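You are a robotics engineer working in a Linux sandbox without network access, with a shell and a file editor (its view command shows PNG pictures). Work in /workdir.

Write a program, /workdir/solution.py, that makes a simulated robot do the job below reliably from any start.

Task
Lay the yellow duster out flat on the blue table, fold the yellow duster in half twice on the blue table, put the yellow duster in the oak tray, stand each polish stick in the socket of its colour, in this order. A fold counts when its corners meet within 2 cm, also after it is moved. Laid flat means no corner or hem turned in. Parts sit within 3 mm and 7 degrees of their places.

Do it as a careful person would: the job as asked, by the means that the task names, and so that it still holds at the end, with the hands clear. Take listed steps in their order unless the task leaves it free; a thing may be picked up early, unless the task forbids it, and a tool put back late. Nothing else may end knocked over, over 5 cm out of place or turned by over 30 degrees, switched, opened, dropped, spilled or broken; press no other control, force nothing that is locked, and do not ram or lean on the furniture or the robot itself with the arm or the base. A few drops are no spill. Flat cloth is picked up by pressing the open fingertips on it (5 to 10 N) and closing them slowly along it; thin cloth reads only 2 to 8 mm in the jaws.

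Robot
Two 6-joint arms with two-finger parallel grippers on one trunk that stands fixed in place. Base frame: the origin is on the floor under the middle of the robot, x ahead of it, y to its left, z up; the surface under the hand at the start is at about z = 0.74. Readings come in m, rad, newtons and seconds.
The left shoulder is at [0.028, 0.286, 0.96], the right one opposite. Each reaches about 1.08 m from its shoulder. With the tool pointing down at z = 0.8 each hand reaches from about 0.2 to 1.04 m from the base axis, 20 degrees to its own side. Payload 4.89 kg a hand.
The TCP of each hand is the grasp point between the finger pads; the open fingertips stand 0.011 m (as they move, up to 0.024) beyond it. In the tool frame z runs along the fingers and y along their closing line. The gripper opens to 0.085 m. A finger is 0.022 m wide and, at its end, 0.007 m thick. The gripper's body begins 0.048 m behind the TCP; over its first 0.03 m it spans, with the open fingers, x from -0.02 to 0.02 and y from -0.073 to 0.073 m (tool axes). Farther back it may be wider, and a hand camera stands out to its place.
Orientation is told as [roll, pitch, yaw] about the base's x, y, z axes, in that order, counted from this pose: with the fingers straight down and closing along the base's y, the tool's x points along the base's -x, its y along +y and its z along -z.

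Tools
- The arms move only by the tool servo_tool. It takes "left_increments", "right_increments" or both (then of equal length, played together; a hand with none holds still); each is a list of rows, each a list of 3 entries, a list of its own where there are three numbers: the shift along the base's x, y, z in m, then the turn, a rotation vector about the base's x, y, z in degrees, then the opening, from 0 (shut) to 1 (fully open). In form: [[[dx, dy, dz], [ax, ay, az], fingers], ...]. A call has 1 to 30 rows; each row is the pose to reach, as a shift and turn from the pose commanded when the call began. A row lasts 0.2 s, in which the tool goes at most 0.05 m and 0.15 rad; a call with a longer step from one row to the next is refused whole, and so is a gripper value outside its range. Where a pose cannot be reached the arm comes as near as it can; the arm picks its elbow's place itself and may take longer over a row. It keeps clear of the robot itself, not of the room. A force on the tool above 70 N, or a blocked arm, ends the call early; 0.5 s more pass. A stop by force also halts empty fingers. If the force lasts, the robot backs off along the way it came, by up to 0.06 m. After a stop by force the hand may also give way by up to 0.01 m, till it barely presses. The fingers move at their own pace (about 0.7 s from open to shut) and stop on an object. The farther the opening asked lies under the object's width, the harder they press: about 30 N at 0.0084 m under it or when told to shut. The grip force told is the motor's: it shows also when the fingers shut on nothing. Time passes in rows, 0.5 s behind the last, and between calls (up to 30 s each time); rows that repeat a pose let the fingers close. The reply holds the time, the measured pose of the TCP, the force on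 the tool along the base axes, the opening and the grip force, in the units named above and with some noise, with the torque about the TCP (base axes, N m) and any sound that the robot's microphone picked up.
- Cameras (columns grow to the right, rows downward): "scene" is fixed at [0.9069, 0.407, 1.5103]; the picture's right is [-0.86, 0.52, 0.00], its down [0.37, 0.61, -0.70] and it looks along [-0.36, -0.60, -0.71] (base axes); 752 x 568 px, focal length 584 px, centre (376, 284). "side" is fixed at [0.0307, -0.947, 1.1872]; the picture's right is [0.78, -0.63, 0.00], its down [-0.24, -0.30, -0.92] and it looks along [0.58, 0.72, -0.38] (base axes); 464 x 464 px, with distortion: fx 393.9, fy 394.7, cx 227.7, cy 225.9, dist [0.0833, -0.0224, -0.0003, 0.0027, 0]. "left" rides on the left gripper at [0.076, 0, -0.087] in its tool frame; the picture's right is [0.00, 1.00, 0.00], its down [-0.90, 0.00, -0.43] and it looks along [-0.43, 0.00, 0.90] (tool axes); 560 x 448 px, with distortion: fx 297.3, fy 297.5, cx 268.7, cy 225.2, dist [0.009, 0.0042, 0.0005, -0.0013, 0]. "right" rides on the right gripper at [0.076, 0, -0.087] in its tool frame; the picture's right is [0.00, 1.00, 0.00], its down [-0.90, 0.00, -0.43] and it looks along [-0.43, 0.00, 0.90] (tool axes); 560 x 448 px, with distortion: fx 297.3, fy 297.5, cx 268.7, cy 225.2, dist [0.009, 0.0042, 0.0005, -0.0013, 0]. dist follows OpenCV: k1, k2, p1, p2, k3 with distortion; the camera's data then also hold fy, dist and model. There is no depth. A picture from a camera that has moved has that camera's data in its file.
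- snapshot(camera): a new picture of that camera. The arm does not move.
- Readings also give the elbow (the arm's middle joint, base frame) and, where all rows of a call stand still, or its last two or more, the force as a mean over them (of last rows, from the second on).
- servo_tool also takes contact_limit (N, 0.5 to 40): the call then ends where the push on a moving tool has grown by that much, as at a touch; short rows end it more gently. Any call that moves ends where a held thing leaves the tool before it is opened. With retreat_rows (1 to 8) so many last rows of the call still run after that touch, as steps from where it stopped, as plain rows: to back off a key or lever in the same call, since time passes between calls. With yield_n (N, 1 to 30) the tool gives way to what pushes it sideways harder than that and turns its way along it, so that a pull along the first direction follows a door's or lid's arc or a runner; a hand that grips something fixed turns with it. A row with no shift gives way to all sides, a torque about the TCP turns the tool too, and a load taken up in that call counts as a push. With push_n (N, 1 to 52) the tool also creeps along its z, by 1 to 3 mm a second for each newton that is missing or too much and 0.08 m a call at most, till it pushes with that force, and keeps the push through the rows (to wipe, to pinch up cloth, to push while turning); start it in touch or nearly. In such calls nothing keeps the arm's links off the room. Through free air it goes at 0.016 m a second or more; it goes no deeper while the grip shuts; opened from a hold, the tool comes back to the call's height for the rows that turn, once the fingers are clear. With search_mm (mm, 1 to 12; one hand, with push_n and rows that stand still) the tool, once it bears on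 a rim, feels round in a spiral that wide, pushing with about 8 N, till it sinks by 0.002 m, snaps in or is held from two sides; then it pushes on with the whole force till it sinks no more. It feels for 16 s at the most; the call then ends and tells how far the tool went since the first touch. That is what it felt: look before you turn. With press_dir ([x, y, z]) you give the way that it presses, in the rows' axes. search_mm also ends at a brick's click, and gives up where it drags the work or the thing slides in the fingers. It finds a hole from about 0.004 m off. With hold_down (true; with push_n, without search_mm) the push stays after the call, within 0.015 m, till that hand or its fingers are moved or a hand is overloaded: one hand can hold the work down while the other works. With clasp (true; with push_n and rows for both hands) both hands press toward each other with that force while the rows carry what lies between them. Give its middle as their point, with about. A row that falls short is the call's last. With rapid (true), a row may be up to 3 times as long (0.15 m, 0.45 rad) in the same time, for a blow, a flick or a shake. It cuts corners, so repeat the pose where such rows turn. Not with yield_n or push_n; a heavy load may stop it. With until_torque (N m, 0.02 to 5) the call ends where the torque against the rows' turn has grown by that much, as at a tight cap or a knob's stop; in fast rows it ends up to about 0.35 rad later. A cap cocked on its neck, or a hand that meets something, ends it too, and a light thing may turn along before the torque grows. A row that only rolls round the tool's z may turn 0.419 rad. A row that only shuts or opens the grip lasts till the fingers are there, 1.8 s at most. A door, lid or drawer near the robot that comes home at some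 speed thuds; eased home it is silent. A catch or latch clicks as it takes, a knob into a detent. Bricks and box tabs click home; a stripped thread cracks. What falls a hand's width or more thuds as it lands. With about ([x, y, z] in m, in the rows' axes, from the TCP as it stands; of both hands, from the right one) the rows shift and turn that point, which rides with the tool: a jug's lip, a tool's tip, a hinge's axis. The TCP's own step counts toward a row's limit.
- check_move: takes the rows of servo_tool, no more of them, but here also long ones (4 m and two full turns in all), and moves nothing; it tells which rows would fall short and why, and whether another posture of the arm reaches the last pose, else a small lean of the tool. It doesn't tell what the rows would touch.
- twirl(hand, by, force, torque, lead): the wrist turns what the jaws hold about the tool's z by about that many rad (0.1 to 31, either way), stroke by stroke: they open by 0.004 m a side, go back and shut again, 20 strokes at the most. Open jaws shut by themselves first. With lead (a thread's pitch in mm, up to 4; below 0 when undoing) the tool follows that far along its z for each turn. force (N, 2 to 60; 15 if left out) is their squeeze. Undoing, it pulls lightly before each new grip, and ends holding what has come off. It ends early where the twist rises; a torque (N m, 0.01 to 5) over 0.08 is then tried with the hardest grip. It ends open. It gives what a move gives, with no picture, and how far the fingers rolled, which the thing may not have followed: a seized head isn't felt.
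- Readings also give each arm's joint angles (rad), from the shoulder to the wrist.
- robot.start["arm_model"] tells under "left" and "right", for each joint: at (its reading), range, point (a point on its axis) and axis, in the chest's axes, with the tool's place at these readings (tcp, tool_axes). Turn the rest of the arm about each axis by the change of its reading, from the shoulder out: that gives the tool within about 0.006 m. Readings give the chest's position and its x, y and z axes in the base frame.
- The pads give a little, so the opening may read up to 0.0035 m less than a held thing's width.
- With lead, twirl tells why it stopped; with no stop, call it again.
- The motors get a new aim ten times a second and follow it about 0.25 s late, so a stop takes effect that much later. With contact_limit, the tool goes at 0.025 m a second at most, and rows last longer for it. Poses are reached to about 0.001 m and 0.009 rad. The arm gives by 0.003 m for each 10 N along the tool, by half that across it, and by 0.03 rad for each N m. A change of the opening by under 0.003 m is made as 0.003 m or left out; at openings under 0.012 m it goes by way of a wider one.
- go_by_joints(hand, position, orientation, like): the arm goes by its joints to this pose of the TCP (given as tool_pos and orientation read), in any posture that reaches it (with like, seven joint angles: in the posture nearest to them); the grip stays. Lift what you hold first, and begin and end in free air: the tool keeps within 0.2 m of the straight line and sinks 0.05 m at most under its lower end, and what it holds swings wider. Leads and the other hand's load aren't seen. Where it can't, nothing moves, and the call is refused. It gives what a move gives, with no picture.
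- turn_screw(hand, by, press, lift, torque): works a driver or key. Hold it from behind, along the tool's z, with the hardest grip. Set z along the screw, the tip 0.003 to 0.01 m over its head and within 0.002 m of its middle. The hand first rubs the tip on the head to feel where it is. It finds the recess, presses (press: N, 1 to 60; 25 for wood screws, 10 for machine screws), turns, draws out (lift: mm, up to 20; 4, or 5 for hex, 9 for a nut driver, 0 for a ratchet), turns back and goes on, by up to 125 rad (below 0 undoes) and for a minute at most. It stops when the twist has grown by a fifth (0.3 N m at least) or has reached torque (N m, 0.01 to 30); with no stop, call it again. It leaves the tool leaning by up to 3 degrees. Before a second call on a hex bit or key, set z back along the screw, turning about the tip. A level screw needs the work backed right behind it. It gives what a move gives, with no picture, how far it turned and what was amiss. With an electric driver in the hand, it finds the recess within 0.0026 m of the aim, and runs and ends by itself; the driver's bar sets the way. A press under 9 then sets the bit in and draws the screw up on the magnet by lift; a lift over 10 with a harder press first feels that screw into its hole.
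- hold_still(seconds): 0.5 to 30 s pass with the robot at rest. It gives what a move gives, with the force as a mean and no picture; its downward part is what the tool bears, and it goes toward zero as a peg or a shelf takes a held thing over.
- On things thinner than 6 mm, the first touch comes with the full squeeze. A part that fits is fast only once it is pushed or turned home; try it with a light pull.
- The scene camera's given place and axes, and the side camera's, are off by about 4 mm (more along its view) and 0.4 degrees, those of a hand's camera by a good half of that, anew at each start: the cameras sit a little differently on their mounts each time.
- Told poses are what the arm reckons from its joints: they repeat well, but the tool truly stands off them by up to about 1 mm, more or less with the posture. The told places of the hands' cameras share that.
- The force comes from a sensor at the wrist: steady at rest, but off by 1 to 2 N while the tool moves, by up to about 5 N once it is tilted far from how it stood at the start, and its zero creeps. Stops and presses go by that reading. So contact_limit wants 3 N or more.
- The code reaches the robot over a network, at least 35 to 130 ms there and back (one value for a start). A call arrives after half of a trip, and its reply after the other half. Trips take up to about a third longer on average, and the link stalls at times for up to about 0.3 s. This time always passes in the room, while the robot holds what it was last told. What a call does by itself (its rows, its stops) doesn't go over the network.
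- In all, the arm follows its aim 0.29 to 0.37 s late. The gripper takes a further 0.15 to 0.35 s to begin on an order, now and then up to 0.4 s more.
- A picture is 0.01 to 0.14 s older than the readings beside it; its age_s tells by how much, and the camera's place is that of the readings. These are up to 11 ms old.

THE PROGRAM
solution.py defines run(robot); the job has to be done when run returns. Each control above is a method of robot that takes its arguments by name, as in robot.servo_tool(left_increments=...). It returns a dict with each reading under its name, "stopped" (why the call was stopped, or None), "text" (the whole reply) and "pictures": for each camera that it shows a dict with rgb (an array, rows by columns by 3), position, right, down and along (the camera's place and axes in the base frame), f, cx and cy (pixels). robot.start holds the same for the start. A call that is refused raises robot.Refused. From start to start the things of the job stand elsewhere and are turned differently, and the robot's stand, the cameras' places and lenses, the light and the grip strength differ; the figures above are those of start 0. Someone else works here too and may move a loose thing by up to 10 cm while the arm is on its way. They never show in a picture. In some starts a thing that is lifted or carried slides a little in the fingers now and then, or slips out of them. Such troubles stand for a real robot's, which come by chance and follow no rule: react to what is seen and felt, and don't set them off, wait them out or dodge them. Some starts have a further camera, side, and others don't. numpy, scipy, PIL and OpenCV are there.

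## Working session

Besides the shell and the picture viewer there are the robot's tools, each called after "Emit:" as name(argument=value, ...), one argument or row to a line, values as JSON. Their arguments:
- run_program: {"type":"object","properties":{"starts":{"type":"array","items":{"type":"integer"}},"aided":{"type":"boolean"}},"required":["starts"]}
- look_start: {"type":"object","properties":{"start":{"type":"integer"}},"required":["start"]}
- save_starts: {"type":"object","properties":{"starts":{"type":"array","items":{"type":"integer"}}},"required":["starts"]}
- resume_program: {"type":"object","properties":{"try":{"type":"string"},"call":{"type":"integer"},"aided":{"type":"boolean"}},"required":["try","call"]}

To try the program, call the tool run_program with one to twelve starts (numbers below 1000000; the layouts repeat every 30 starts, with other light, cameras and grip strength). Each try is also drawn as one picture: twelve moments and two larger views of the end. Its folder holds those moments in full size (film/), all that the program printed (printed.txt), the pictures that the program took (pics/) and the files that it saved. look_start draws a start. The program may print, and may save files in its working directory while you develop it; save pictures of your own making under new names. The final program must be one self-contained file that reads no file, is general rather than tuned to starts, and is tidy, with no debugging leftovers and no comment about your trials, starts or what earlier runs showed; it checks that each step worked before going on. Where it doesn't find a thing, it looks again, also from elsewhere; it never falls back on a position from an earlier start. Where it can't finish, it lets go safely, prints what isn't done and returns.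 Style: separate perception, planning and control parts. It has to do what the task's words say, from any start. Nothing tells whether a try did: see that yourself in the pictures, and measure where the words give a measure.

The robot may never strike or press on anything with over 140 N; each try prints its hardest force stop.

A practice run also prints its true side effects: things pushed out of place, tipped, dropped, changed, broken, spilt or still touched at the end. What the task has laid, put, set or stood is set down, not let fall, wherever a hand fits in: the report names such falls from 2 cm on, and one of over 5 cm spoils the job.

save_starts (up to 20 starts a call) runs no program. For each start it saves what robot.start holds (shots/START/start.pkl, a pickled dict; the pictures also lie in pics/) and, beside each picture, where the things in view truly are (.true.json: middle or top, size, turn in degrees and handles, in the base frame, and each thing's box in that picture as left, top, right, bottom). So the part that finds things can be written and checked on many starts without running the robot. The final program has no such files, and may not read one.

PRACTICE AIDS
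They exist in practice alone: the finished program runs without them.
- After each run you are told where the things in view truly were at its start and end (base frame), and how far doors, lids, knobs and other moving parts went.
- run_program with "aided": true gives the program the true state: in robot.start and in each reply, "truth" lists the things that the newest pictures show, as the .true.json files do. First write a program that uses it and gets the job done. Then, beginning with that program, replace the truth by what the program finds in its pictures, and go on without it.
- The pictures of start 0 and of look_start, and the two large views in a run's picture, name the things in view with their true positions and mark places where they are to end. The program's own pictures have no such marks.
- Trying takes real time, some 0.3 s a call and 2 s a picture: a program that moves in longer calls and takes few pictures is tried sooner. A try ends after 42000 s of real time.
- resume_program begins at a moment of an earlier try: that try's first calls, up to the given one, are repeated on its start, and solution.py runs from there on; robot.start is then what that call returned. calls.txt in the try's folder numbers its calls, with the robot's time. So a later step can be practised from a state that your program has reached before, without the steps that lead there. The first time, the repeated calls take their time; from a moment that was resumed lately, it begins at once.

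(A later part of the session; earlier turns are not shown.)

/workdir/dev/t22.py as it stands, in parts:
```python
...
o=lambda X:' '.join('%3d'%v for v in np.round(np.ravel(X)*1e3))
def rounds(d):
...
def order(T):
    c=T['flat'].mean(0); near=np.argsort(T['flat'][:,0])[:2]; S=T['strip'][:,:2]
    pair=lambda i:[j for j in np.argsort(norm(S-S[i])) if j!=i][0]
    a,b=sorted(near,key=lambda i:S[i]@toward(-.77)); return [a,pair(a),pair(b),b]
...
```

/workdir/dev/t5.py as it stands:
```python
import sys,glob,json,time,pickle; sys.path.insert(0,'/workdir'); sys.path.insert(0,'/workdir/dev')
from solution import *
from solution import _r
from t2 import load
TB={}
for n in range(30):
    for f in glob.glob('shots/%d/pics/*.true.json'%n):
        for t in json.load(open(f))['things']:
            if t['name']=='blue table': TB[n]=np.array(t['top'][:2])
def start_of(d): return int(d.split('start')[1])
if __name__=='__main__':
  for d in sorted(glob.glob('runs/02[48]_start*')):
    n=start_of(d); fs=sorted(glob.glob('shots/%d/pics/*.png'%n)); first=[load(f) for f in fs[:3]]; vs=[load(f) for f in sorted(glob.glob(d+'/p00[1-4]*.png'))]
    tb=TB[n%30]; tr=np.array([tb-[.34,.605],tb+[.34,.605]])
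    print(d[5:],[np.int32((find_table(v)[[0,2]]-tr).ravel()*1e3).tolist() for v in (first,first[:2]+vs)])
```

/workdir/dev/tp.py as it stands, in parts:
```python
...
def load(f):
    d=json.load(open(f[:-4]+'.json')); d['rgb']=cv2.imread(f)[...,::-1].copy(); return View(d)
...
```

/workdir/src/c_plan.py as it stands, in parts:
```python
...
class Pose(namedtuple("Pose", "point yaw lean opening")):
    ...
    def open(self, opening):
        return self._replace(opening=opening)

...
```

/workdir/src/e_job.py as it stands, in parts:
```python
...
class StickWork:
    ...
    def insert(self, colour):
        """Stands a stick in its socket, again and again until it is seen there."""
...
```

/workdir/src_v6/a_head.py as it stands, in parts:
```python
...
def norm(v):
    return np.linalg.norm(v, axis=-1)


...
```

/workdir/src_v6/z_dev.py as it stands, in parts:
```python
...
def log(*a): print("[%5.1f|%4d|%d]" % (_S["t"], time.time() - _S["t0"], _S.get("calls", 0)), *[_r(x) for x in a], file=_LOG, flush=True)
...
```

```bash
cd /workdir && sed -n 331,560p src/e_job.py
```

```text
        """Lets the duster hang out and lays it down aslant; returns where it will be."""
        track = track_aslant(self.lane, hand)
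        self.swing([hand], *track[0])
        self.arms.carry_cloth(track_ways(track[1:], 0, [hand]), 0.13)
        self.spread_out([hand], np.zeros(2))
        return (track[0][0] + 1.5 * track[-1][0]) / 2.5

    def hang_by_both_hands(self):
        """Draws the hanging duster taut between the hands and lays it down over the table's edge."""
        arms, aloft = self.arms, (self.lane.at(0.05), HANG_HEIGHT)
        if self.swing(HANDS, *aloft):
            arms.draw_taut(track_ways([aloft], 0.4))
        span = self.span() - 0.01
        lane = self.lane.for_span(span)
        track = track_over_edge(lane)
        if not all(arms.holds_cloth(hand) for hand in HANDS):
            track = [(lane.at(lane.reach - 0.08), 0.05), *track[-2:]]
        log("span", self.span(), [(self.arms.width(h), self.arms.state[h + "_ft_force"][1]) for h in HANDS])  #dbg
        arms.carry_cloth(track_ways(track, span), 0.11)
        self.spread_out(HANDS, AHEAD)
        return lane.at(lane.reach - 0.14)

    def drag(self, ways, goal):
        self.arms.drag(ways)
        self.held, self.missed = [], []
        return self.scene.locate_cloth(goal)

    def slide(self, outline, shift):
        """Draws the duster over the table, which pulls out ridges and unrolls a trailing hem."""
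        ways = plan_slide(outline, shift)
        log("slide", shift, ways and list(ways))  #dbg
        return self.drag(ways, outline.place + shift) if ways else outline

    def smooth(self, outline):
        """Draws the duster clear of the table's edge.

        A nearly flat one is then drawn back, which pulls out the ridge left by the fingers, and has its corners stroked.
        """
        nearly_flat = outline.cover > 0.75
        if (room := outline.points[:, 0].min() - self.lane.near) < (0.055 if nearly_flat else 0.01):
            outline = self.slide(outline, ((0.09 if nearly_flat else 0.06) - max(room, -0.02)) * AHEAD)
        if outline.cover > 0.8:
            room = outline.points[:, 0].min() - self.lane.near
            outline = self.slide(outline, -np.clip(room - 0.02, 0.02, 0.1) * AHEAD)
        if outline.cover > 0.93:
            log("iron")  #dbg
            for hand, way in smoothing_strokes(outline):
                if all(clear_of(pose.point, self.scene.obstacles(), 0.03) for pose in way):
                    self.arms.stroke(hand, way)
            outline = self.scene.locate_cloth()
        return outline

    def turn(self, outline, facing, goal=None):
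        """Turns the duster on the table so that what faces this heading will face the lane's; None if the arms cannot."""
        goal = self.lane.home if goal is None else goal
        ways = plan_turn(outline, wrap(self.lane.facing - facing), goal, self.scene.has_room)
        if ways: log("turn", -facing, [ways["left"][k].yaw for k in (0, -1)])  #dbg
        return ways and self.drag(ways, goal)

    def has_room(self, lift):
        return all(self.scene.has_room(hold.place) for hold in lift.holds.values())

    def two_hand_lift(self, outline, turns_left=2):
        """The most promising lift by both hands, for which the duster may first be turned; or None."""
        turn_cost = 0.6 if turns_left < 2 else 0.06 if outline.cover > 0.42 else 0.15
        for right, left in hem_pairs(outline, self.held, self.missed, turn_cost):
            lift = pair_lift(outline, right, left, self.lane)
            if lift and self.has_room(lift):
                return lift
            if turns_left and (after := self.turn(outline, facing_of(left.place, right.place))):
                return self.two_hand_lift(after, turns_left - 1)
        return None

    def one_hand_lift(self, outline):
        lift = None
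        for lift in one_hand_lifts(outline, self.missed, self.loose_side):
            if self.has_room(lift):
                break
        if lift is None:
            raise Trouble("the duster is out of reach")
        return lift

    def lay_flat(self):
        """Hangs the duster by what look like two of its corners and lays it down, again and again until it is flat.

        One that is folded small, or gets no flatter, is hung from one hand.
        """
        scene, best, stalled = self.scene, 0.0, 0
        outline = scene.locate_cloth()
        for _ in range(ROUNDS):
            if self.sticks.clear_away(self.lane):
                outline = scene.locate_cloth()
            if lies_flat(outline):
                return
            stalled = 0 if outline.cover > min(best + 0.04, 0.7) else stalled + 1
            best = max(best, outline.cover)
            by_one_hand = stalled >= 4 or self.loose_side.any()
            lift = not by_one_hand and self.two_hand_lift(outline) or self.one_hand_lift(scene.cloth)
            log_lift(lift)  #dbg
            if not self.take(*lift, PINCH_PUSH):
                outline = scene.locate_cloth()
            elif len(lift.holds) == 1:
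                outline, best = scene.locate_cloth(self.hang_by_one_hand(*lift.holds)), 0.0
            else:
                outline = self.smooth(scene.locate_cloth(self.hang_by_both_hands()))
        if not lies_flat(outline):
            raise Trouble("the duster could not be laid flat")

    def fold_once(self, eye):
        """Pinches both ends of the crease, so that the halves hang side by side, and lays them down on each other."""
        track = laying_track(self.lane.at(0), AHEAD, EDGE_PROFILE)
        for _ in range(4):
            outline = self.scene.locate_cloth(hand=eye)
            holds = first_fold_holds(outline)
            facing = facing_of(holds["left"].place, holds["right"].place)
            lift = Lift(holds, press_poses(holds, PINCH_OPENING, cameras_out(facing)))
            log_lift(Lift(holds, lift.poses or {}))  #dbg
            if lift.poses is None or not self.has_room(lift):
                self.turn(outline, facing)
            elif self.take(*lift, PINCH_PUSH):
                span = self.span()
                self.swing(HANDS, *track[0])
                self.arms.carry_cloth(track_ways(track, span, trail=FIRST_TRAIL), 0.09)
                self.arms.slip_off(HANDS)
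                break
        return is_folded(self.scene.locate_cloth(track[-1][0] - AHEAD * CLOTH_SIDE / 5, 0.42, 0.006, eye), 1)

    def take_strip(self, fold):
        """Pinches up a ridge at the strip's side and works along it to the middle, where a pinch would take one layer."""
        hand, pinch = fold.hand, fold.pinch
        if not self.take({hand: Hold(pinch.point[:2], pinch.closing, np.zeros(2))}, {hand: pinch}, DEEP_PUSH, firmly=False):
            return False
        for pose in fold.clamps:
            if not self.arms.step_along(hand, pose):
                self.arms.let_go([hand], 0.016)
                return False
        return True

    def fold_again(self, eye):
        """Lifts the strip by its middle and lays its halves on each other; the new crease is left standing up."""
        for _ in range(4):
            outline = self.scene.locate_cloth(hand=eye)
            fold = plan_second_fold(outline, self.lane, self.scene.tray)
            log("fold2", fold and (fold.hand, fold.pinch.yaw, norm(fold.pinch.lean)))  #dbg
            if fold is None or not self.scene.has_room(fold.pinch.point[:2]):
                self.slide(outline, self.lane.home - outline.place)
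            elif self.take_strip(fold):
                self.arms.carry_cloth({fold.hand: fold.way}, 0.09)
                log("held", round(self.arms.width(fold.hand) * 1e3, 1), self.arms.squeeze(fold.hand))  #dbg
                self.arms.let_go([fold.hand])
                self.loose_side = -AHEAD - LEFTWARD
                return is_folded(self.scene.locate_cloth(fold.place, 0.33, 0.006, eye), 2)
        return False

    def fold_twice(self):
        scene, cloth = self.scene, self.scene.cloth
        eye = nearer_hand(cloth.place)
        scene.calibrate(eye, scene.cloth_in, [look_pose(eye, cloth.place, 0.5, yaw)[0]
                                              for yaw in half_turn(eye, cloth.place, cloth.along)])
        return self.fold_once(eye) and self.fold_again(eye)

    def raise_crease(self, outline):
        """Pinches the second crease up at one end; it stays raised when it is let go."""
        hold = crease_corner_hold(outline)
        hand = nearer_hand(hold.place)
        poses = press_poses({hand: hold}, CREASE_OPENING, cameras_out(0))
        if poses and self.take({hand: hold}, poses, CREASE_PUSH, firmly=False):
            self.spread_out([hand], hold.closing)

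    def put_in_tray(self):
        """Takes the folded duster by its second crease and draws it into the tray over the rim."""
        arms, scene = self.arms, self.scene
        for _ in range(4):
            tray, outline = scene.locate_tray(), scene.locate_cloth(None, 0.33, 0.006)
            scoop = is_folded(outline, 2) and plan_scoop(outline, tray)
            log("scoop plan", scoop and (scoop.hand, scoop.clamp, scoop.inward))  #dbg
            if not scoop:
                return False
            hand = scoop.hand
            if arms.scoop(hand, scoop.approach, scoop.closing):
                arms.carry_cloth({hand: [scoop.lifted, scoop.way_into(tray)[0]]}, 0.09)
                seen = find_tray(arms.view(hand), scene.table)
                log("tray seen", seen and (seen.place - tray.place) * 1000)  #dbg
                if seen and norm(seen.place - tray.place) > 0.015:
                    tray = seen
                arms.carry_cloth({hand: scoop.way_into(tray)}, 0.08)
                log("laid", round(arms.width(hand) * 1e3, 1), arms.squeeze(hand))  #dbg
                arms.slip_off([hand])
                self.loose_side = -scoop.inward - across(scoop.inward)
                outline = scene.locate_cloth(tray.place, 0.33, 0.011, hand)
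                return is_folded(outline, 2) and all(depth_in(tray.border(), point) > 0.004 for point in outline.points)
            arms.slip_off([hand])
            self.raise_crease(scene.locate_cloth(None, 0.33, 0.006))
        return False

    def finish(self):
        """Lays out, folds and stows the duster; if a fold or the stowing goes wrong it starts afresh."""
        for _ in range(ATTEMPTS):
            self.lay_flat()
            log("FLAT")  #dbg
            if self.fold_twice() and self.put_in_tray():
                return
            log("AGAIN")  #dbg
        raise Trouble("a fold did not come out true")


def run(robot):
    arms, undone = Arms(robot), ["the duster is not folded and in the tray", "the sticks are not all in their sockets"]
    try:
        scene = Scene(arms)
        sticks = StickWork(arms, scene)
        ClothWork(arms, scene, sticks).finish()
        undone.pop(0)
        log("TRAY ok")  #dbg
        sticks.insert_all()
        log("DONE")  #dbg
        print("Done: the duster is folded and in the tray, and the sticks stand in their sockets.")
    except (Trouble, robot.Refused) as trouble:
        log("TROUBLE", trouble)  #dbg
        print(f"Stopped because {trouble}: {' and '.join(undone)}.")
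    arms.withdraw()
```

```bash
cd /workdir && cat dev/t22.py; cat dev/t31.py; cat dev/seq.py; ls runs | tail -30; cat dev/build.py
```

```text
# offsets by layer. fold 1: top minus bottom corner (toward the crease, leftward) at left/right end. fold 2, tray: layers top..bottom
import sys,re; sys.path.insert(0,'/workdir/dev')
from t5 import *
o=lambda X:' '.join('%3d'%v for v in np.round(np.ravel(X)*1e3))
def rounds(d):
    def oc(n): return np.array([t for t in json.load(open(glob.glob(d+'/p%03d*.json'%n)[0]))['truth'] if t['name']=='yellow duster'][0]['own_corners'])
    for sec in open(d+'/log.txt').read().split('FLAT')[1:]:
        sec=re.split('AGAIN|TRAY',sec)[0]; P={}; want=None
        for l in sec.splitlines():
            if m:=re.search(r'CLOTH pic(\d+)',l):
                last=int(m[1])
                if want: P[want]=last; want=None
            elif '] LIFT' in l: P['flat']=last; want='f1'
            elif '] fold2' in l: P['strip']=last
            elif '] held' in l: want='f2'
            elif '] relaid' in l: want='re'
            elif '] laid' in l: want='tray'
        yield P,{k:oc(n) for k,n in P.items()},sec
def order(T):
    c=T['flat'].mean(0); near=np.argsort(T['flat'][:,0])[:2]; S=T['strip'][:,:2]
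    pair=lambda i:[j for j in np.argsort(norm(S-S[i])) if j!=i][0]
    a,b=sorted(near,key=lambda i:S[i]@toward(-.77)); return [a,pair(a),pair(b),b]
if __name__=='__main__':
  for d in [x for r in sys.argv[1:] for x in sorted(glob.glob('runs/%s_start*'%r))]:
    for P,T,sec in rounds(d):
        if 'strip' not in T or 'flat' not in T: continue
        L=order(T); S=T['strip'][:,:2]; f=unit(S[L[2]]-S[L[1]]); n=across(f); s=d.split('start')[1]+' f1 '+o([[(S[L[i]]-S[L[j]])@v for v in (n,-f)] for i,j in ((0,1),(3,2))])
        for k in ('f2','re','tray'):
            if k in T:
                B=T[k]; c=np.array([t for t in json.load(open(glob.glob(d+'/p%03d*.json'%P[k])[0]))['truth'] if t['name']=='yellow duster'][0]['centre'][:2])
                u=turned(unit(c-B.mean(0)[:2]),-np.pi/4); X=(B[L]-B[L[1:3]].mean(0))[:,:2]
                s+=' |%s x %s y %s z%2d g%2d'%(k[0],o(X@u),o(X@across(u)),np.ptp(B[:,2])*1e3,norm(B[:,None]-B).max()*1e3)
        print(s)
import sys,re; sys.path.insert(0,'/workdir/dev')
from t5 import *
for d in sorted(glob.glob('runs/0[56][189]_start*')):
    L=open(d+'/log.txt').read().split('\n'); out=[]
    for i,l in enumerate(L):
        if m:=re.search(r'CLOTH pic(\d+)',l): pic=int(m[1])
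        if '] LIFT' in l and not('left' in l and 'right' in l) and '{}' not in l:
            p=list(eval(l.split('LIFT ')[1]).values())[0][0]; t=[t for t in json.load(open(glob.glob(d+'/p%03d*.json'%pic)[0]))['truth'] if t['name']=='yellow duster'][0]; B=np.array(t['own_corners'])
            rest='\n'.join(L[i:]); w=re.findall(r"pinch \[\['\w+', ([\d.]+)|again \w+ ([\d.]+)",rest.split('CLOTH')[0]); n=len(re.findall('LIFT',re.split('FLAT|TROUBLE',rest)[0]))
            out.append('%s d%d w%s >%s n%d'%('F' if norm(B[:,None]-B).max()<.06 else 'c',norm(B[:,:2]-p).min()*1e3,'/'.join(a or b for a,b in w),re.search(r'true open ([\d.]+)',rest)[1][2:],n))
    if out: print(d[5:8],d.split('start')[1],' | '.join(out))
import sys,re,glob
for d in sorted(glob.glob('runs/%s_start*'%sys.argv[1]),key=lambda d:int(d.split('start')[1])):
    out=[]; flat=False
    for l in open(d+'/log.txt'):
        if m:=re.search(r'true open ([\d.]+).*gaps \[(.*?)\]',l):
            g=sorted(map(int,m[2].split(','))); o=float(m[1])
            out.append('%d'%(o*100) if not flat or o>.8 else 'g%d'%(g[1] if o>.42 else g[5]))
        elif 'LIFT' in l: out.append('B' if 'left' in l and 'right' in l else 'one')
        elif m:=re.search(r'\] span ([\d.]+)',l): out[-1]+='%d'%(float(m[1])*100)
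        elif flat and (m:=re.search(r'\] pinch (.*)',l)): out.append('w'+'/'.join('%.1f'%x[1] for x in eval(m[1])))
        elif flat and (m:=re.search(r'\] again (\w)\w+ ([\d.]+)',l)): out.append(m[1]+m[2])
        elif m:=re.search(r'\] (clamp|scoop|laid) ([\d.]+) ([\d.]+)',l): out.append('%s%s(%d)'%(m[1][0].upper(),m[2],float(m[3])))
        elif '] slide' in l: out.append('s')
        elif '] iron' in l: out.append('i')
        elif '] turn' in l: out.append('t')
        elif 'STOP' in l: out.append('!'+('slip' if 'left the tool' in l else 'srch' if 'sank' in l or 'search' in l else 'STOP'))
        elif 'SHORT' in l: out.append('!short')
        elif m:=re.search(r'\[ *(\d+).*\] (FLAT|AGAIN ?\w*|TRAY \w+|TROUBLE.*|DONE.*)',l): out.append(m[2]+'@'+m[1]); flat=m[2]=='FLAT'
        elif re.search(r'Error|Trouble:',l): out.append(l.strip()[:70])
    o=[x for i,x in enumerate(out) if i==0 or x!=out[i-1]]
    print(d.split('start')[1]+':',' '.join(o))
061_start164
061_start166
061_start170
061_start174
061_start176
061_start178
061_start179
062_start164
063_start164
064_start164
065_start164
066_start164
067_start164
068_start180
068_start182
068_start183
068_start184
068_start185
068_start186
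068_start188
068_start190
068_start191
068_start192
068_start194
068_start208
069_start164
070_start186
071_start184
072_start185
073_start191
import sys,glob
mode=sys.argv[1]; dev=mode!='final'; out=''
for f in sorted(glob.glob('/workdir/src/*.py')):
    if f.endswith('z_dev.py') and not dev: continue
    out+=''.join(l for l in open(f) if dev or not l.rstrip().endswith('#dbg'))
if mode=='log':
    old='exec(open("/workdir/dev/entry.py").read(), ns); ns["entry"](_Robot(robot))'; assert old in out
    out=out.replace(old,'_run(_Robot(robot))').replace('    sys.path.insert(0, "/workdir/dev"); ns = dict(globals())\n','')
open('/workdir/solution.py','w').write(out); compile(out,'solution.py','exec'); print(len(out.splitlines()),'lines')
```

```bash
cd /workdir && cat > dev/t32.py <<'E'
# corner heights (layer order top..bottom) at flat, strip, f2, tray
import sys; sys.path.insert(0,'/workdir/dev')
from t22 import *
for d in [x for r in sys.argv[1:] for x in sorted(glob.glob('runs/%s_start*'%r))]:
    for P,T,sec in rounds(d):
        if 'strip' not in T or 'flat' not in T: continue
        L=order(T)
        print(d.split('start')[1],' | '.join('%s %s'%(k,o(T[k][L,2]-.74))+(' g%d/%d'%(norm(T[k][:,None]-T[k]).max()*1e3,norm(T[k][:,None,:2]-T[k][:,:2]).max()*1e3) if k in('f2','tray') else '') for k in ('flat','strip','f2','tray') if k in T))
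E
python3 dev/t32.py 068 072 073; python3 -c "
import json,glob
t=json.load(open(sorted(glob.glob('runs/068_start185/p*.json'))[-30]))['truth']
print([x for x in t if 'duster' in x['name']])"
```

```text
180 flat   1   1   1   1 | strip   2   1   1   3 | f2   5   4   3   1 g9/8 | tray  10   7   7   6 g11/10
182 flat   9   9   2   1 | strip   1   5   3   1 | f2   3   1   5   5 g17/17
182 flat   2   1   1   1 | strip   1   2   3   3 | f2   2   1   4   6 g19/19
182 flat  10   1   1   1 | strip   1   1   4   5 | f2   5   1   7   7 g14/13 | tray  10   6  12  13 g15/14
183 flat   1   1   1   1 | strip   4   2   1   2 | f2   7   5   3   1 g15/14 | tray   9  10   8   6 g22/22
184 flat   1   1   3  12 | strip   3   1   1  13 | f2   6   4   3   1 g14/13 | tray  10   9   7   6 g8/8
185 flat  14   1   1   1 | strip  16   1   4   9 | f2  20   4   2   1 g19/5 | tray  25   9   6   6 g22/12
186 flat   4   1   3   1 | strip   5   1   1   3 | f2   3   4   3   1 g20/20 | tray  11   9   8   6 g10/10
188 flat   7   2   3   1 | strip   9   7   1   3 | f2  11  10   3   1 g19/17 | tray  16  16   8   6 g11/7
190 flat   3   1   1   3 | strip   6   1   1   3 | f2   7   4   2   1 g11/10 | tray  12   9   8   6 g7/5
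191 flat   1   2   5   8 | strip   5   5   1  12 | f2   7   6   2   1 g15/14 | tray  12  12  10   6 g14/13
192 flat   4   3   1   1 | strip  10   1   5   4 | f2   7   2   1   1 g46/46
192 flat   1  12   3   1 | strip   7   1   3   4 | f2  12   3   2   1 g16/12 | tray  17   9   9   9 g14/13
194 flat   1   1   1   1 | strip   3   2   1   2 | f2   5   6   3   1 g9/9 | tray  10  10   6   6 g11/10
208 flat   1   1   1   4 | strip   1   1   2   5 | f2   3   3   2   1 g8/8 | tray  10   8   7   6 g15/15
185 flat  14   1   1   1 | strip  14   1   2   4 | f2  19   4   1   1 g23/19
191 flat   1   2   5   8 | strip   6   5   1   6 | f2   7   6   2   1 g15/14 | tray  12  12   7   6 g14/13
191 flat   2   3   1   1 | strip   3   1   1   3 | f2   7   4   2   1 g10/8 | tray  12   8   6   6 g9/9
[{'name': 'yellow duster', 'centre': [0.673, -0.014, 0.741], 'corners': [[0.528, 0.131, 0.754], [0.53, -0.162, 0.741], [0.822, -0.157, 0.741], [0.82, 0.131, 0.741]], 'top_z': 0.754, 'own_corners': [[0.82, 0.131, 0.741], [0.528, 0.131, 0.754], [0.53, -0.162, 0.741], [0.822, -0.157, 0.741]], 'lies_open': 1.0}, {'name': 'duster tray', 'top': [0.555, -0.433, 0.745], 'size': [0.21, 0.21], 'yaw': -83.0}]
```

```bash
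cd /workdir && cat > dev/t33.py <<'E'
import sys,re,glob
for d in [x for r in sys.argv[1:] for x in sorted(glob.glob('runs/%s_start*'%r))]:
    L=open(d+'/log.txt').read().split('\n'); out=[]; prev=None; mark=False
    for l in L:
        if '] iron' in l: mark=True
        if m:=re.search(r'true open ([\d.]+).* z (\[.*\])',l):
            z=eval(m[2])
            if mark and float(m[1])>.97: out.append(' '.join('%d>%d'%(a,b) for a,b in zip(prev,z) if max(a,b)>3))
            mark=False; prev=z
    print(d.split('start')[1],' | '.join(out))
E
python3 dev/t33.py 059 061 068 073; grep -n -B3 -A6 "iron" runs/068_start185/log.txt | tail -24 | cut -c1-200
```

```text
121 9>8 5>5 | 7>7 | 
122 
123 9>9
125 
129 8>8
130 9>9
134 17>15 | 4>3 12>12 | 15>14
136 
141 5>4 8>8 | 4>4 9>9
144 7>7
146 7>4 6>6 13>9 | 7>6 6>5 4>7 | 11>9 5>4
149 5>5 8>8
151 
152 
157 6>6 11>14
159 5>4 9>8
160 
164 6>6 | 10>8 | 6>6 | 23>19
166 
170 
174  | 16>15
176 6>5 10>9
178 5>5
179 14>12
180  | 
182 9>9 9>9 |  |  | 10>10
183 
184 5>3 16>12
185 16>14
186 4>4 4>3
188 4>3 7>7
190 
191 8>8 5>5
192 4>4 | 7>3 14>12
194 
208 4>4
191 10>10 | 
80-[499.2|1151|191] slide [-0.1, -0.0] ['left', 'right']
81-[515.3|1165|198] CLOTH pic31 cover 1.00 rect 300 x 296 fill 0.97 whole 1 sides [284, 290, 294, 287] diag [407, 410] blunt [2, 1, 0, 0] ang [97, 88, 98, 103]
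82-[515.3|1165|198]    true open 1.00 top 16 gaps [291, 412, 286, 292, 408, 291] z [1, 16, 1, 1]
83:[515.3|1165|198] iron
84-[553.4|1200|216] CLOTH pic32 cover 1.00 rect 300 x 296 fill 0.98 whole 1 sides [286, 289, 292, 289] diag [407, 411] blunt [2, 1, 0, 1] ang [99, 90, 99, 98]
85-[553.4|1200|216]    true open 1.00 top 14 gaps [292, 412, 288, 293, 411, 292] z [1, 14, 1, 1]
86-[553.4|1200|216] FLAT
87-[566.4|1208|222] camera offset right [-1.948, 3.455]
88-[567.8|1209|224] CLOTH pic35 cover 1.01 rect 301 x 296 fill 0.98 whole 1 sides [287, 292, 292, 288] diag [408, 412] blunt [2, 1, 1, 1] ang [100, 93, 97, 96]
89-[567.8|1209|224]    true open 1.00 top 14 gaps [292, 412, 288, 293, 411, 292] z [1, 14, 1, 1]
```

```bash
cd /workdir && cat > dev/t33.py <<'E'
import sys,re,glob
for d in [x for r in sys.argv[1:] for x in sorted(glob.glob('runs/%s_start*'%r))]:
    L=open(d+'/log.txt').read().split('\n'); out=[]; prev=None; mark=False
    for l in L:
        if '] iron' in l: mark=True
        if m:=re.search(r'true open ([\d.]+).* gaps (\[.*\]) z (\[.*\])',l):
            g=sorted(eval(m[2])); z=(m[1],g[4],max(eval(m[3])))
            if mark and (prev[1]<404 or z[1]<404): out.append('%s>%s'%(prev,z))
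            mark=False; prev=z
    if out: print(d.split('start')[1],' | '.join(out))
E
python3 dev/t33.py 034 036 059 061 068 073
```

```text
29 ('1.00', 387, 4)>('1.00', 388, 4)
34 ('1.00', 389, 9)>('1.00', 390, 5)
35 ('0.99', 402, 2)>('0.99', 403, 2)
36 ('0.99', 399, 9)>('1.00', 405, 5)
38 ('0.99', 392, 16)>('0.99', 406, 15) | ('0.98', 340, 11)>('0.98', 382, 11)
62 ('0.96', 322, 3)>('0.97', 341, 3)
122 ('0.95', 358, 10)>('0.94', 391, 14) | ('0.93', 387, 13)>('0.90', 362, 12)
123 ('0.97', 311, 1)>('0.96', 311, 1)
130 ('0.98', 394, 9)>('0.98', 405, 9)
134 ('0.99', 394, 15)>('1.00', 401, 14)
141 ('0.98', 342, 8)>('0.98', 375, 8)
152 ('0.96', 394, 3)>('0.95', 361, 2)
157 ('1.00', 395, 11)>('1.00', 405, 14)
164 ('1.00', 382, 10)>('1.00', 366, 8) | ('0.99', 394, 23)>('1.00', 401, 19)
180 ('1.00', 381, 3)>('0.99', 384, 3)
182 ('0.96', 365, 2)>('0.99', 381, 2) | ('0.98', 318, 1)>('0.97', 322, 1)
192 ('0.96', 399, 14)>('0.99', 407, 12)
191 ('1.00', 389, 10)>('1.00', 389, 10)
```

```bash
cd /workdir && python3 dev/build.py log
```

```text
2012 lines
```

Emit:
run_program(
  starts=[212,215,219,223,224,225,227,228,229,231,232,238],
  aided=true,
)

```text
start 212: the program ran to its end; ended at 1013 s after 415 calls; force stops 0; side effects: none; picture: runs/074_start212/film.png
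truly, at the start (base frame, m): yellow duster middle [0.718, 0.658, 0.768], its own corners [[0.714, 0.7, 0.741], [0.79, 0.6, 0.741], [0.66, 0.626, 0.78], [0.701, 0.708, 0.741]], 22% lying open; blue table top [0.848, 0.345, 0.74], turned -90.0 degrees; duster tray top [0.645, 0.072, 0.745], turned -81.0 degrees; red polish stick middle [0.971, 0.662, 0.77], turned -11.0 degrees; white polish stick middle [0.807, 0.353, 0.77], turned 119.0 degrees; green polish stick middle [0.879, 0.485, 0.77], turned -137.0 degrees; blue polish stick middle [0.76, 0.722, 0.77], turned 41.0 degrees; oak tray middle [0.645, 0.072, 0.754], turned -81.0 degrees; polish stick stand middle [0.838, 0.055, 0.754], turned -90.0 degrees
truly, at the end (base frame, m): yellow duster middle [0.638, 0.07, 0.75], its own corners [[0.557, 0.12, 0.746], [0.564, 0.132, 0.747], [0.56, 0.131, 0.748], [0.559, 0.124, 0.749]], 27% lying open; blue table top [0.848, 0.345, 0.74], turned -90.0 degrees; duster tray top [0.645, 0.072, 0.745], turned -81.0 degrees; red polish stick middle [0.836, 0.126, 0.778], turned -12.0 degrees; white polish stick middle [0.836, 0.078, 0.778], turned 119.0 degrees; green polish stick middle [0.837, 0.03, 0.778], turned -140.0 degrees; blue polish stick middle [0.837, -0.019, 0.778], turned 41.0 degrees
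Done: the duster is folded and in the tray, and the sticks stand in their sockets.

start 215: the program ran to its end; ended at 611 s after 282 calls; force stops 0; side effects: none; picture: runs/074_start215/film.png
truly, at the start (base frame, m): yellow duster middle [0.537, 0.13, 0.758], its own corners [[0.579, 0.188, 0.741], [0.606, 0.058, 0.741], [0.482, 0.131, 0.776], [0.515, 0.191, 0.741]], 34% lying open; blue table top [0.748, -0.155, 0.74], turned -90.0 degrees; duster tray top [0.555, -0.433, 0.745], turned -83.0 degrees; red polish stick middle [0.665, -0.054, 0.77], turned -151.0 degrees; white polish stick middle [0.772, 0.211, 0.77], turned 158.0 degrees; green polish stick middle [0.854, 0.129, 0.77], turned -165.0 degrees; blue polish stick middle [0.743, 0.005, 0.77], turned -5.0 degrees; oak tray middle [0.555, -0.433, 0.754], turned -83.0 degrees; polish stick stand middle [0.738, -0.445, 0.754], turned -90.0 degrees
truly, at the end (base frame, m): yellow duster middle [0.554, -0.436, 0.749], its own corners [[0.482, -0.369, 0.748], [0.48, -0.377, 0.746], [0.477, -0.377, 0.751], [0.48, -0.369, 0.75]], 27% lying open; blue table top [0.748, -0.155, 0.74], turned -90.0 degrees; duster tray top [0.555, -0.433, 0.745], turned -83.0 degrees; red polish stick middle [0.737, -0.373, 0.778], turned -151.0 degrees; white polish stick middle [0.737, -0.422, 0.778], turned 158.0 degrees; green polish stick middle [0.737, -0.47, 0.778], turned -165.0 degrees; blue polish stick middle [0.736, -0.517, 0.778], turned -5.0 degrees; oak tray middle [0.555, -0.433, 0.754], turned -83.0 degrees
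Done: the duster is folded and in the tray, and the sticks stand in their sockets.

start 219: the program ran to its end; ended at 764 s after 327 calls; force stops 0; side effects: none; picture: runs/074_start219/film.png
truly, at the start (base frame, m): yellow duster middle [0.514, 0.476, 0.758], its own corners [[0.536, 0.554, 0.754], [0.572, 0.415, 0.741], [0.406, 0.351, 0.741], [0.458, 0.565, 0.741]], 41% lying open; blue table top [0.698, 0.195, 0.74], turned -90.0 degrees; duster tray top [0.509, -0.141, 0.745], turned -100.0 degrees; red polish stick middle [0.852, 0.6, 0.77], turned 2.0 degrees; white polish stick middle [0.744, 0.233, 0.77], turned -39.0 degrees; green polish stick middle [0.81, 0.359, 0.77], turned -38.0 degrees; blue polish stick middle [0.791, 0.465, 0.77], turned -89.0 degrees; oak tray middle [0.509, -0.141, 0.754], turned -100.0 degrees; polish stick stand middle [0.688, -0.095, 0.754], turned -90.0 degrees
truly, at the end (base frame, m): yellow duster middle [0.504, -0.141, 0.752], its own corners [[0.446, -0.071, 0.746], [0.447, -0.066, 0.75], [0.449, -0.061, 0.747], [0.45, -0.06, 0.746]], 26% lying open; blue table top [0.698, 0.195, 0.74], turned -90.0 degrees; duster tray top [0.509, -0.141, 0.745], turned -100.0 degrees; red polish stick middle [0.687, -0.025, 0.778], turned 3.0 degrees; white polish stick middle [0.687, -0.072, 0.778], turned -39.0 degrees; green polish stick middle [0.687, -0.121, 0.778], turned -37.0 degrees; blue polish stick middle [0.687, -0.168, 0.778], turned -88.0 degrees; lantern plinth middle [0.618, -0.59, 0.808], turned -90.0 degrees
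Done: the duster is folded and in the tray, and the sticks stand in their sockets.

start 223: the program ran to its end; ended at 649 s after 297 calls; force stops 0; side effects: none; picture: runs/074_start223/film.png
truly, at the start (base frame, m): yellow duster middle [0.597, 0.033, 0.758], its own corners [[0.653, 0.084, 0.741], [0.634, -0.061, 0.741], [0.556, 0.036, 0.781], [0.587, 0.124, 0.744]], 34% lying open; blue table top [0.748, -0.255, 0.74], turned -90.0 degrees; duster tray top [0.567, -0.541, 0.745], turned -96.0 degrees; red polish stick middle [0.838, 0.003, 0.77], turned -131.0 degrees; white polish stick middle [0.79, 0.078, 0.77], turned -132.0 degrees; green polish stick middle [0.689, 0.075, 0.77], turned 126.0 degrees; blue polish stick middle [0.67, 0.158, 0.77], turned -138.0 degrees; oak tray middle [0.567, -0.541, 0.754], turned -96.0 degrees; polish stick stand middle [0.738, -0.545, 0.754], turned -90.0 degrees
truly, at the end (base frame, m): yellow duster middle [0.561, -0.542, 0.749], its own corners [[0.492, -0.473, 0.746], [0.5, -0.469, 0.752], [0.499, -0.465, 0.748], [0.499, -0.465, 0.747]], 27% lying open; blue table top [0.748, -0.255, 0.74], turned -90.0 degrees; duster tray top [0.567, -0.541, 0.745], turned -96.0 degrees; red polish stick middle [0.738, -0.474, 0.778], turned -132.0 degrees; white polish stick middle [0.737, -0.522, 0.778], turned -131.0 degrees; green polish stick middle [0.736, -0.569, 0.778], turned 120.0 degrees; blue polish stick middle [0.737, -0.618, 0.778], turned -139.0 degrees; oak tray middle [0.567, -0.541, 0.754], turned -96.0 degrees
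Done: the duster is folded and in the tray, and the sticks stand in their sockets.

start 224: the program ran to its end; ended at 741 s after 313 calls; force stops 0; side effects: none; picture: runs/074_start224/film.png
truly, at the start (base frame, m): yellow duster middle [0.584, -0.005, 0.76], its own corners [[0.58, 0.074, 0.741], [0.693, -0.043, 0.741], [0.545, -0.015, 0.772], [0.527, 0.062, 0.741]], 35% lying open; blue table top [0.798, -0.205, 0.74], turned -90.0 degrees; duster tray top [0.604, -0.529, 0.745], turned -85.0 degrees; red polish stick middle [0.811, 0.217, 0.77], turned 144.0 degrees; white polish stick middle [0.797, -0.039, 0.77], turned -9.0 degrees; green polish stick middle [0.811, 0.009, 0.77], turned -97.0 degrees; blue polish stick middle [0.885, -0.091, 0.77], turned -39.0 degrees; polish stick stand middle [0.788, -0.495, 0.754], turned -90.0 degrees; oak tray middle [0.604, -0.529, 0.754], turned -85.0 degrees
truly, at the end (base frame, m): yellow duster middle [0.598, -0.53, 0.749], its own corners [[0.529, -0.461, 0.751], [0.527, -0.46, 0.753], [0.526, -0.471, 0.753], [0.527, -0.463, 0.749]], 27% lying open; blue table top [0.798, -0.205, 0.74], turned -90.0 degrees; duster tray top [0.604, -0.529, 0.745], turned -85.0 degrees; red polish stick middle [0.788, -0.424, 0.778], turned 146.0 degrees; white polish stick middle [0.788, -0.471, 0.778], turned -11.0 degrees; green polish stick middle [0.788, -0.519, 0.778], turned -99.0 degrees; blue polish stick middle [0.788, -0.567, 0.778], turned -37.0 degrees; oak tray middle [0.604, -0.529, 0.754], turned -85.0 degrees
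Done: the duster is folded and in the tray, and the sticks stand in their sockets.

start 225: the program ran to its end; ended at 615 s after 297 calls; force stops 0; side effects: none; picture: runs/074_start225/film.png
truly, at the start (base frame, m): yellow duster middle [0.478, 0.253, 0.762], its own corners [[0.495, 0.328, 0.741], [0.563, 0.192, 0.743], [0.401, 0.243, 0.777], [0.436, 0.341, 0.741]], 30% lying open; blue table top [0.698, -0.005, 0.74], turned -90.0 degrees; duster tray top [0.493, -0.238, 0.745], turned -94.0 degrees; red polish stick middle [0.807, 0.317, 0.77], turned 102.0 degrees; white polish stick middle [0.793, 0.237, 0.77], turned -46.0 degrees; green polish stick middle [0.785, 0.389, 0.77], turned -8.0 degrees; blue polish stick middle [0.711, 0.376, 0.77], turned -98.0 degrees; oak tray middle [0.493, -0.238, 0.754], turned -94.0 degrees; polish stick stand middle [0.688, -0.295, 0.754], turned -90.0 degrees
truly, at the end (base frame, m): yellow duster middle [0.494, -0.242, 0.749], its own corners [[0.433, -0.165, 0.756], [0.442, -0.158, 0.75], [0.438, -0.159, 0.748], [0.438, -0.166, 0.746]], 27% lying open; blue table top [0.698, -0.005, 0.74], turned -90.0 degrees; duster tray top [0.493, -0.238, 0.745], turned -94.0 degrees; red polish stick middle [0.689, -0.223, 0.778], turned 102.0 degrees; white polish stick middle [0.688, -0.271, 0.778], turned -45.0 degrees; green polish stick middle [0.688, -0.319, 0.778], turned -9.0 degrees; blue polish stick middle [0.688, -0.367, 0.778], turned -98.0 degrees
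Done: the duster is folded and in the tray, and the sticks stand in their sockets.

start 227: the program ran to its end; ended at 455 s after 210 calls; force stops 0; side effects: none; picture: runs/074_start227/film.png
truly, at the start (base frame, m): yellow duster middle [0.526, 0.129, 0.756], its own corners [[0.556, 0.213, 0.742], [0.607, 0.066, 0.741], [0.456, 0.131, 0.75], [0.486, 0.214, 0.741]], 37% lying open; blue table top [0.698, -0.105, 0.74], turned -90.0 degrees; duster tray top [0.531, -0.332, 0.745], turned -90.0 degrees; red polish stick middle [0.715, 0.077, 0.77], turned -50.0 degrees; white polish stick middle [0.791, 0.108, 0.77], turned -143.0 degrees; green polish stick middle [0.747, 0.195, 0.77], turned -133.0 degrees; blue polish stick middle [0.693, 0.234, 0.77], turned -48.0 degrees; oak tray middle [0.531, -0.332, 0.754], turned -90.0 degrees; polish stick stand middle [0.688, -0.395, 0.754], turned -90.0 degrees
truly, at the end (base frame, m): yellow duster middle [0.536, -0.331, 0.749], its own corners [[0.469, -0.261, 0.751], [0.474, -0.258, 0.749], [0.47, -0.26, 0.747], [0.468, -0.263, 0.746]], 27% lying open; blue table top [0.698, -0.105, 0.74], turned -90.0 degrees; duster tray top [0.531, -0.332, 0.745], turned -90.0 degrees; red polish stick middle [0.42, 0.35, 0.77], turned -50.0 degrees; white polish stick middle [0.82, -0.31, 0.77], turned -143.0 degrees; green polish stick middle [0.739, 0.329, 0.77], turned -132.0 degrees; blue polish stick middle [0.501, 0.35, 0.77], turned -48.0 degrees; oak tray middle [0.531, -0.332, 0.754], turned -90.0 degrees
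Stopped because the blue socket was not found: the sticks are not all in their sockets.

start 228: the program ran to its end; ended at 955 s after 395 calls; force stops 0; side effects: none; picture: runs/074_start228/film.png
truly, at the start (base frame, m): yellow duster middle [0.593, 0.196, 0.756], its own corners [[0.636, 0.254, 0.741], [0.654, 0.116, 0.741], [0.543, 0.202, 0.758], [0.564, 0.272, 0.741]], 36% lying open; blue table top [0.798, -0.055, 0.74], turned -90.0 degrees; duster tray top [0.581, -0.349, 0.745], turned -93.0 degrees; red polish stick middle [0.769, 0.073, 0.77], turned 71.0 degrees; white polish stick middle [0.627, 0.339, 0.77], turned 174.0 degrees; green polish stick middle [0.654, 0.044, 0.77], turned 56.0 degrees; blue polish stick middle [0.816, 0.331, 0.77], turned -62.0 degrees; oak tray middle [0.581, -0.349, 0.754], turned -93.0 degrees; polish stick stand middle [0.788, -0.345, 0.754], turned -90.0 degrees
truly, at the end (base frame, m): yellow duster middle [0.565, -0.35, 0.749], its own corners [[0.495, -0.284, 0.746], [0.499, -0.276, 0.746], [0.501, -0.278, 0.748], [0.5, -0.283, 0.751]], 27% lying open; blue table top [0.798, -0.055, 0.74], turned -90.0 degrees; duster tray top [0.581, -0.349, 0.745], turned -93.0 degrees; red polish stick middle [0.785, -0.273, 0.778], turned 73.0 degrees; white polish stick middle [0.786, -0.322, 0.778], turned 172.0 degrees; green polish stick middle [0.787, -0.369, 0.778], turned 57.0 degrees; blue polish stick middle [0.786, -0.418, 0.778], turned -60.0 degrees; oak tray middle [0.581, -0.349, 0.754], turned -93.0 degrees
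Done: the duster is folded and in the tray, and the sticks stand in their sockets.

start 229: the program ran to its end; ended at 824 s after 350 calls; force stops 0; side effects: none; picture: runs/074_start229/film.png
truly, at the start (base frame, m): yellow duster middle [0.578, 0.098, 0.757], its own corners [[0.622, 0.159, 0.741], [0.639, 0.02, 0.741], [0.536, 0.099, 0.78], [0.534, 0.18, 0.741]], 35% lying open; blue table top [0.698, -0.155, 0.74], turned -90.0 degrees; duster tray top [0.506, -0.451, 0.745], turned -79.0 degrees; red polish stick middle [0.834, 0.266, 0.77], turned 13.0 degrees; white polish stick middle [0.773, 0.183, 0.77], turned -106.0 degrees; green polish stick middle [0.659, 0.271, 0.77], turned 123.0 degrees; blue polish stick middle [0.846, 0.024, 0.77], turned 50.0 degrees; oak tray middle [0.506, -0.451, 0.754], turned -79.0 degrees; polish stick stand middle [0.688, -0.445, 0.754], turned -90.0 degrees
truly, at the end (base frame, m): yellow duster middle [0.501, -0.452, 0.749], its own corners [[0.419, -0.406, 0.746], [0.422, -0.396, 0.747], [0.419, -0.397, 0.753], [0.42, -0.403, 0.754]], 27% lying open; blue table top [0.698, -0.155, 0.74], turned -90.0 degrees; duster tray top [0.506, -0.451, 0.745], turned -79.0 degrees; red polish stick middle [0.684, -0.374, 0.778], turned 12.0 degrees; white polish stick middle [0.685, -0.421, 0.778], turned -105.0 degrees; green polish stick middle [0.686, -0.47, 0.778], turned 125.0 degrees; blue polish stick middle [0.687, -0.517, 0.778], turned 52.0 degrees; oak tray middle [0.506, -0.451, 0.754], turned -79.0 degrees; polish stick stand middle [0.685, -0.446, 0.754], turned -89.0 degrees
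Done: the duster is folded and in the tray, and the sticks stand in their sockets.

start 231: the program ran to its end; ended at 688 s after 311 calls; force stops 0; side effects: none; picture: runs/074_start231/film.png
truly, at the start (base frame, m): yellow duster middle [0.456, 0.145, 0.758], its own corners [[0.505, 0.198, 0.741], [0.517, 0.066, 0.741], [0.404, 0.154, 0.772], [0.429, 0.22, 0.741]], 35% lying open; blue table top [0.698, -0.105, 0.74], turned -90.0 degrees; duster tray top [0.524, -0.312, 0.745], turned -98.0 degrees; red polish stick middle [0.776, -0.013, 0.77], turned -79.0 degrees; white polish stick middle [0.578, -0.034, 0.77], turned -114.0 degrees; green polish stick middle [0.832, 0.256, 0.77], turned 6.0 degrees; blue polish stick middle [0.702, 0.341, 0.77], turned -57.0 degrees; oak tray middle [0.524, -0.312, 0.754], turned -98.0 degrees; polish stick stand middle [0.688, -0.395, 0.754], turned -90.0 degrees
truly, at the end (base frame, m): yellow duster middle [0.519, -0.312, 0.749], its own corners [[0.465, -0.232, 0.751], [0.467, -0.23, 0.749], [0.465, -0.231, 0.748], [0.465, -0.235, 0.746]], 27% lying open; blue table top [0.698, -0.105, 0.74], turned -90.0 degrees; duster tray top [0.524, -0.312, 0.745], turned -98.0 degrees; red polish stick middle [0.686, -0.321, 0.778], turned -78.0 degrees; white polish stick middle [0.686, -0.37, 0.778], turned -114.0 degrees; green polish stick middle [0.687, -0.418, 0.778], turned 7.0 degrees; blue polish stick middle [0.688, -0.466, 0.778], turned -57.0 degrees; oak tray middle [0.524, -0.312, 0.754], turned -98.0 degrees
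Done: the duster is folded and in the tray, and the sticks stand in their sockets.

start 232: the program ran to its end; ended at 1099 s after 461 calls; force stops 0; side effects: none; picture: runs/074_start232/film.png
truly, at the start (base frame, m): yellow duster middle [0.52, -0.004, 0.759], its own corners [[0.582, 0.039, 0.741], [0.554, -0.099, 0.741], [0.48, 0.003, 0.791], [0.507, 0.075, 0.741]], 31% lying open; blue table top [0.748, -0.255, 0.74], turned -90.0 degrees; duster tray top [0.536, -0.569, 0.745], turned -94.0 degrees; red polish stick middle [0.721, -0.058, 0.77], turned 165.0 degrees; white polish stick middle [0.839, 0.014, 0.77], turned 119.0 degrees; green polish stick middle [0.737, 0.145, 0.77], turned -117.0 degrees; blue polish stick middle [0.881, -0.174, 0.77], turned -71.0 degrees; oak tray middle [0.536, -0.569, 0.754], turned -94.0 degrees; polish stick stand middle [0.738, -0.545, 0.754], turned -90.0 degrees
truly, at the end (base frame, m): yellow duster middle [0.527, -0.568, 0.749], its own corners [[0.459, -0.5, 0.746], [0.467, -0.493, 0.746], [0.462, -0.493, 0.747], [0.47, -0.501, 0.75]], 27% lying open; blue table top [0.748, -0.255, 0.74], turned -90.0 degrees; duster tray top [0.536, -0.569, 0.745], turned -94.0 degrees; red polish stick middle [0.738, -0.473, 0.778], turned 167.0 degrees; white polish stick middle [0.737, -0.522, 0.778], turned 122.0 degrees; green polish stick middle [0.737, -0.57, 0.778], turned -116.0 degrees; blue polish stick middle [0.738, -0.617, 0.778], turned -81.0 degrees; oak tray middle [0.536, -0.569, 0.754], turned -94.0 degrees
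Done: the duster is folded and in the tray, and the sticks stand in their sockets.

start 238: the program ran to its end; ended at 653 s after 284 calls; force stops 0; side effects: none; picture: runs/074_start238/film.png
truly, at the start (base frame, m): yellow duster middle [0.633, 0.122, 0.758], its own corners [[0.694, 0.174, 0.741], [0.7, 0.04, 0.741], [0.572, 0.111, 0.781], [0.598, 0.17, 0.741]], 34% lying open; blue table top [0.848, -0.155, 0.74], turned -90.0 degrees; duster tray top [0.636, -0.372, 0.745], turned -89.0 degrees; red polish stick middle [0.863, 0.2, 0.77], turned 41.0 degrees; white polish stick middle [0.746, -0.032, 0.77], turned -109.0 degrees; green polish stick middle [0.81, 0.312, 0.77], turned 68.0 degrees; blue polish stick middle [0.97, -0.089, 0.77], turned -96.0 degrees; oak tray middle [0.636, -0.372, 0.754], turned -89.0 degrees; polish stick stand middle [0.838, -0.445, 0.754], turned -90.0 degrees
truly, at the end (base frame, m): yellow duster middle [0.633, -0.375, 0.751], its own corners [[0.565, -0.301, 0.748], [0.576, -0.304, 0.746], [0.569, -0.307, 0.751], [0.567, -0.3, 0.75]], 27% lying open; blue table top [0.848, -0.155, 0.74], turned -90.0 degrees; duster tray top [0.636, -0.372, 0.745], turned -89.0 degrees; red polish stick middle [0.837, -0.373, 0.778], turned 40.0 degrees; white polish stick middle [0.838, -0.421, 0.778], turned -107.0 degrees; green polish stick middle [0.838, -0.469, 0.778], turned 69.0 degrees; blue polish stick middle [0.838, -0.518, 0.778], turned -98.0 degrees; oak tray middle [0.636, -0.372, 0.754], turned -89.0 degrees
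Done: the duster is folded and in the tray, and the sticks stand in their sockets.
```

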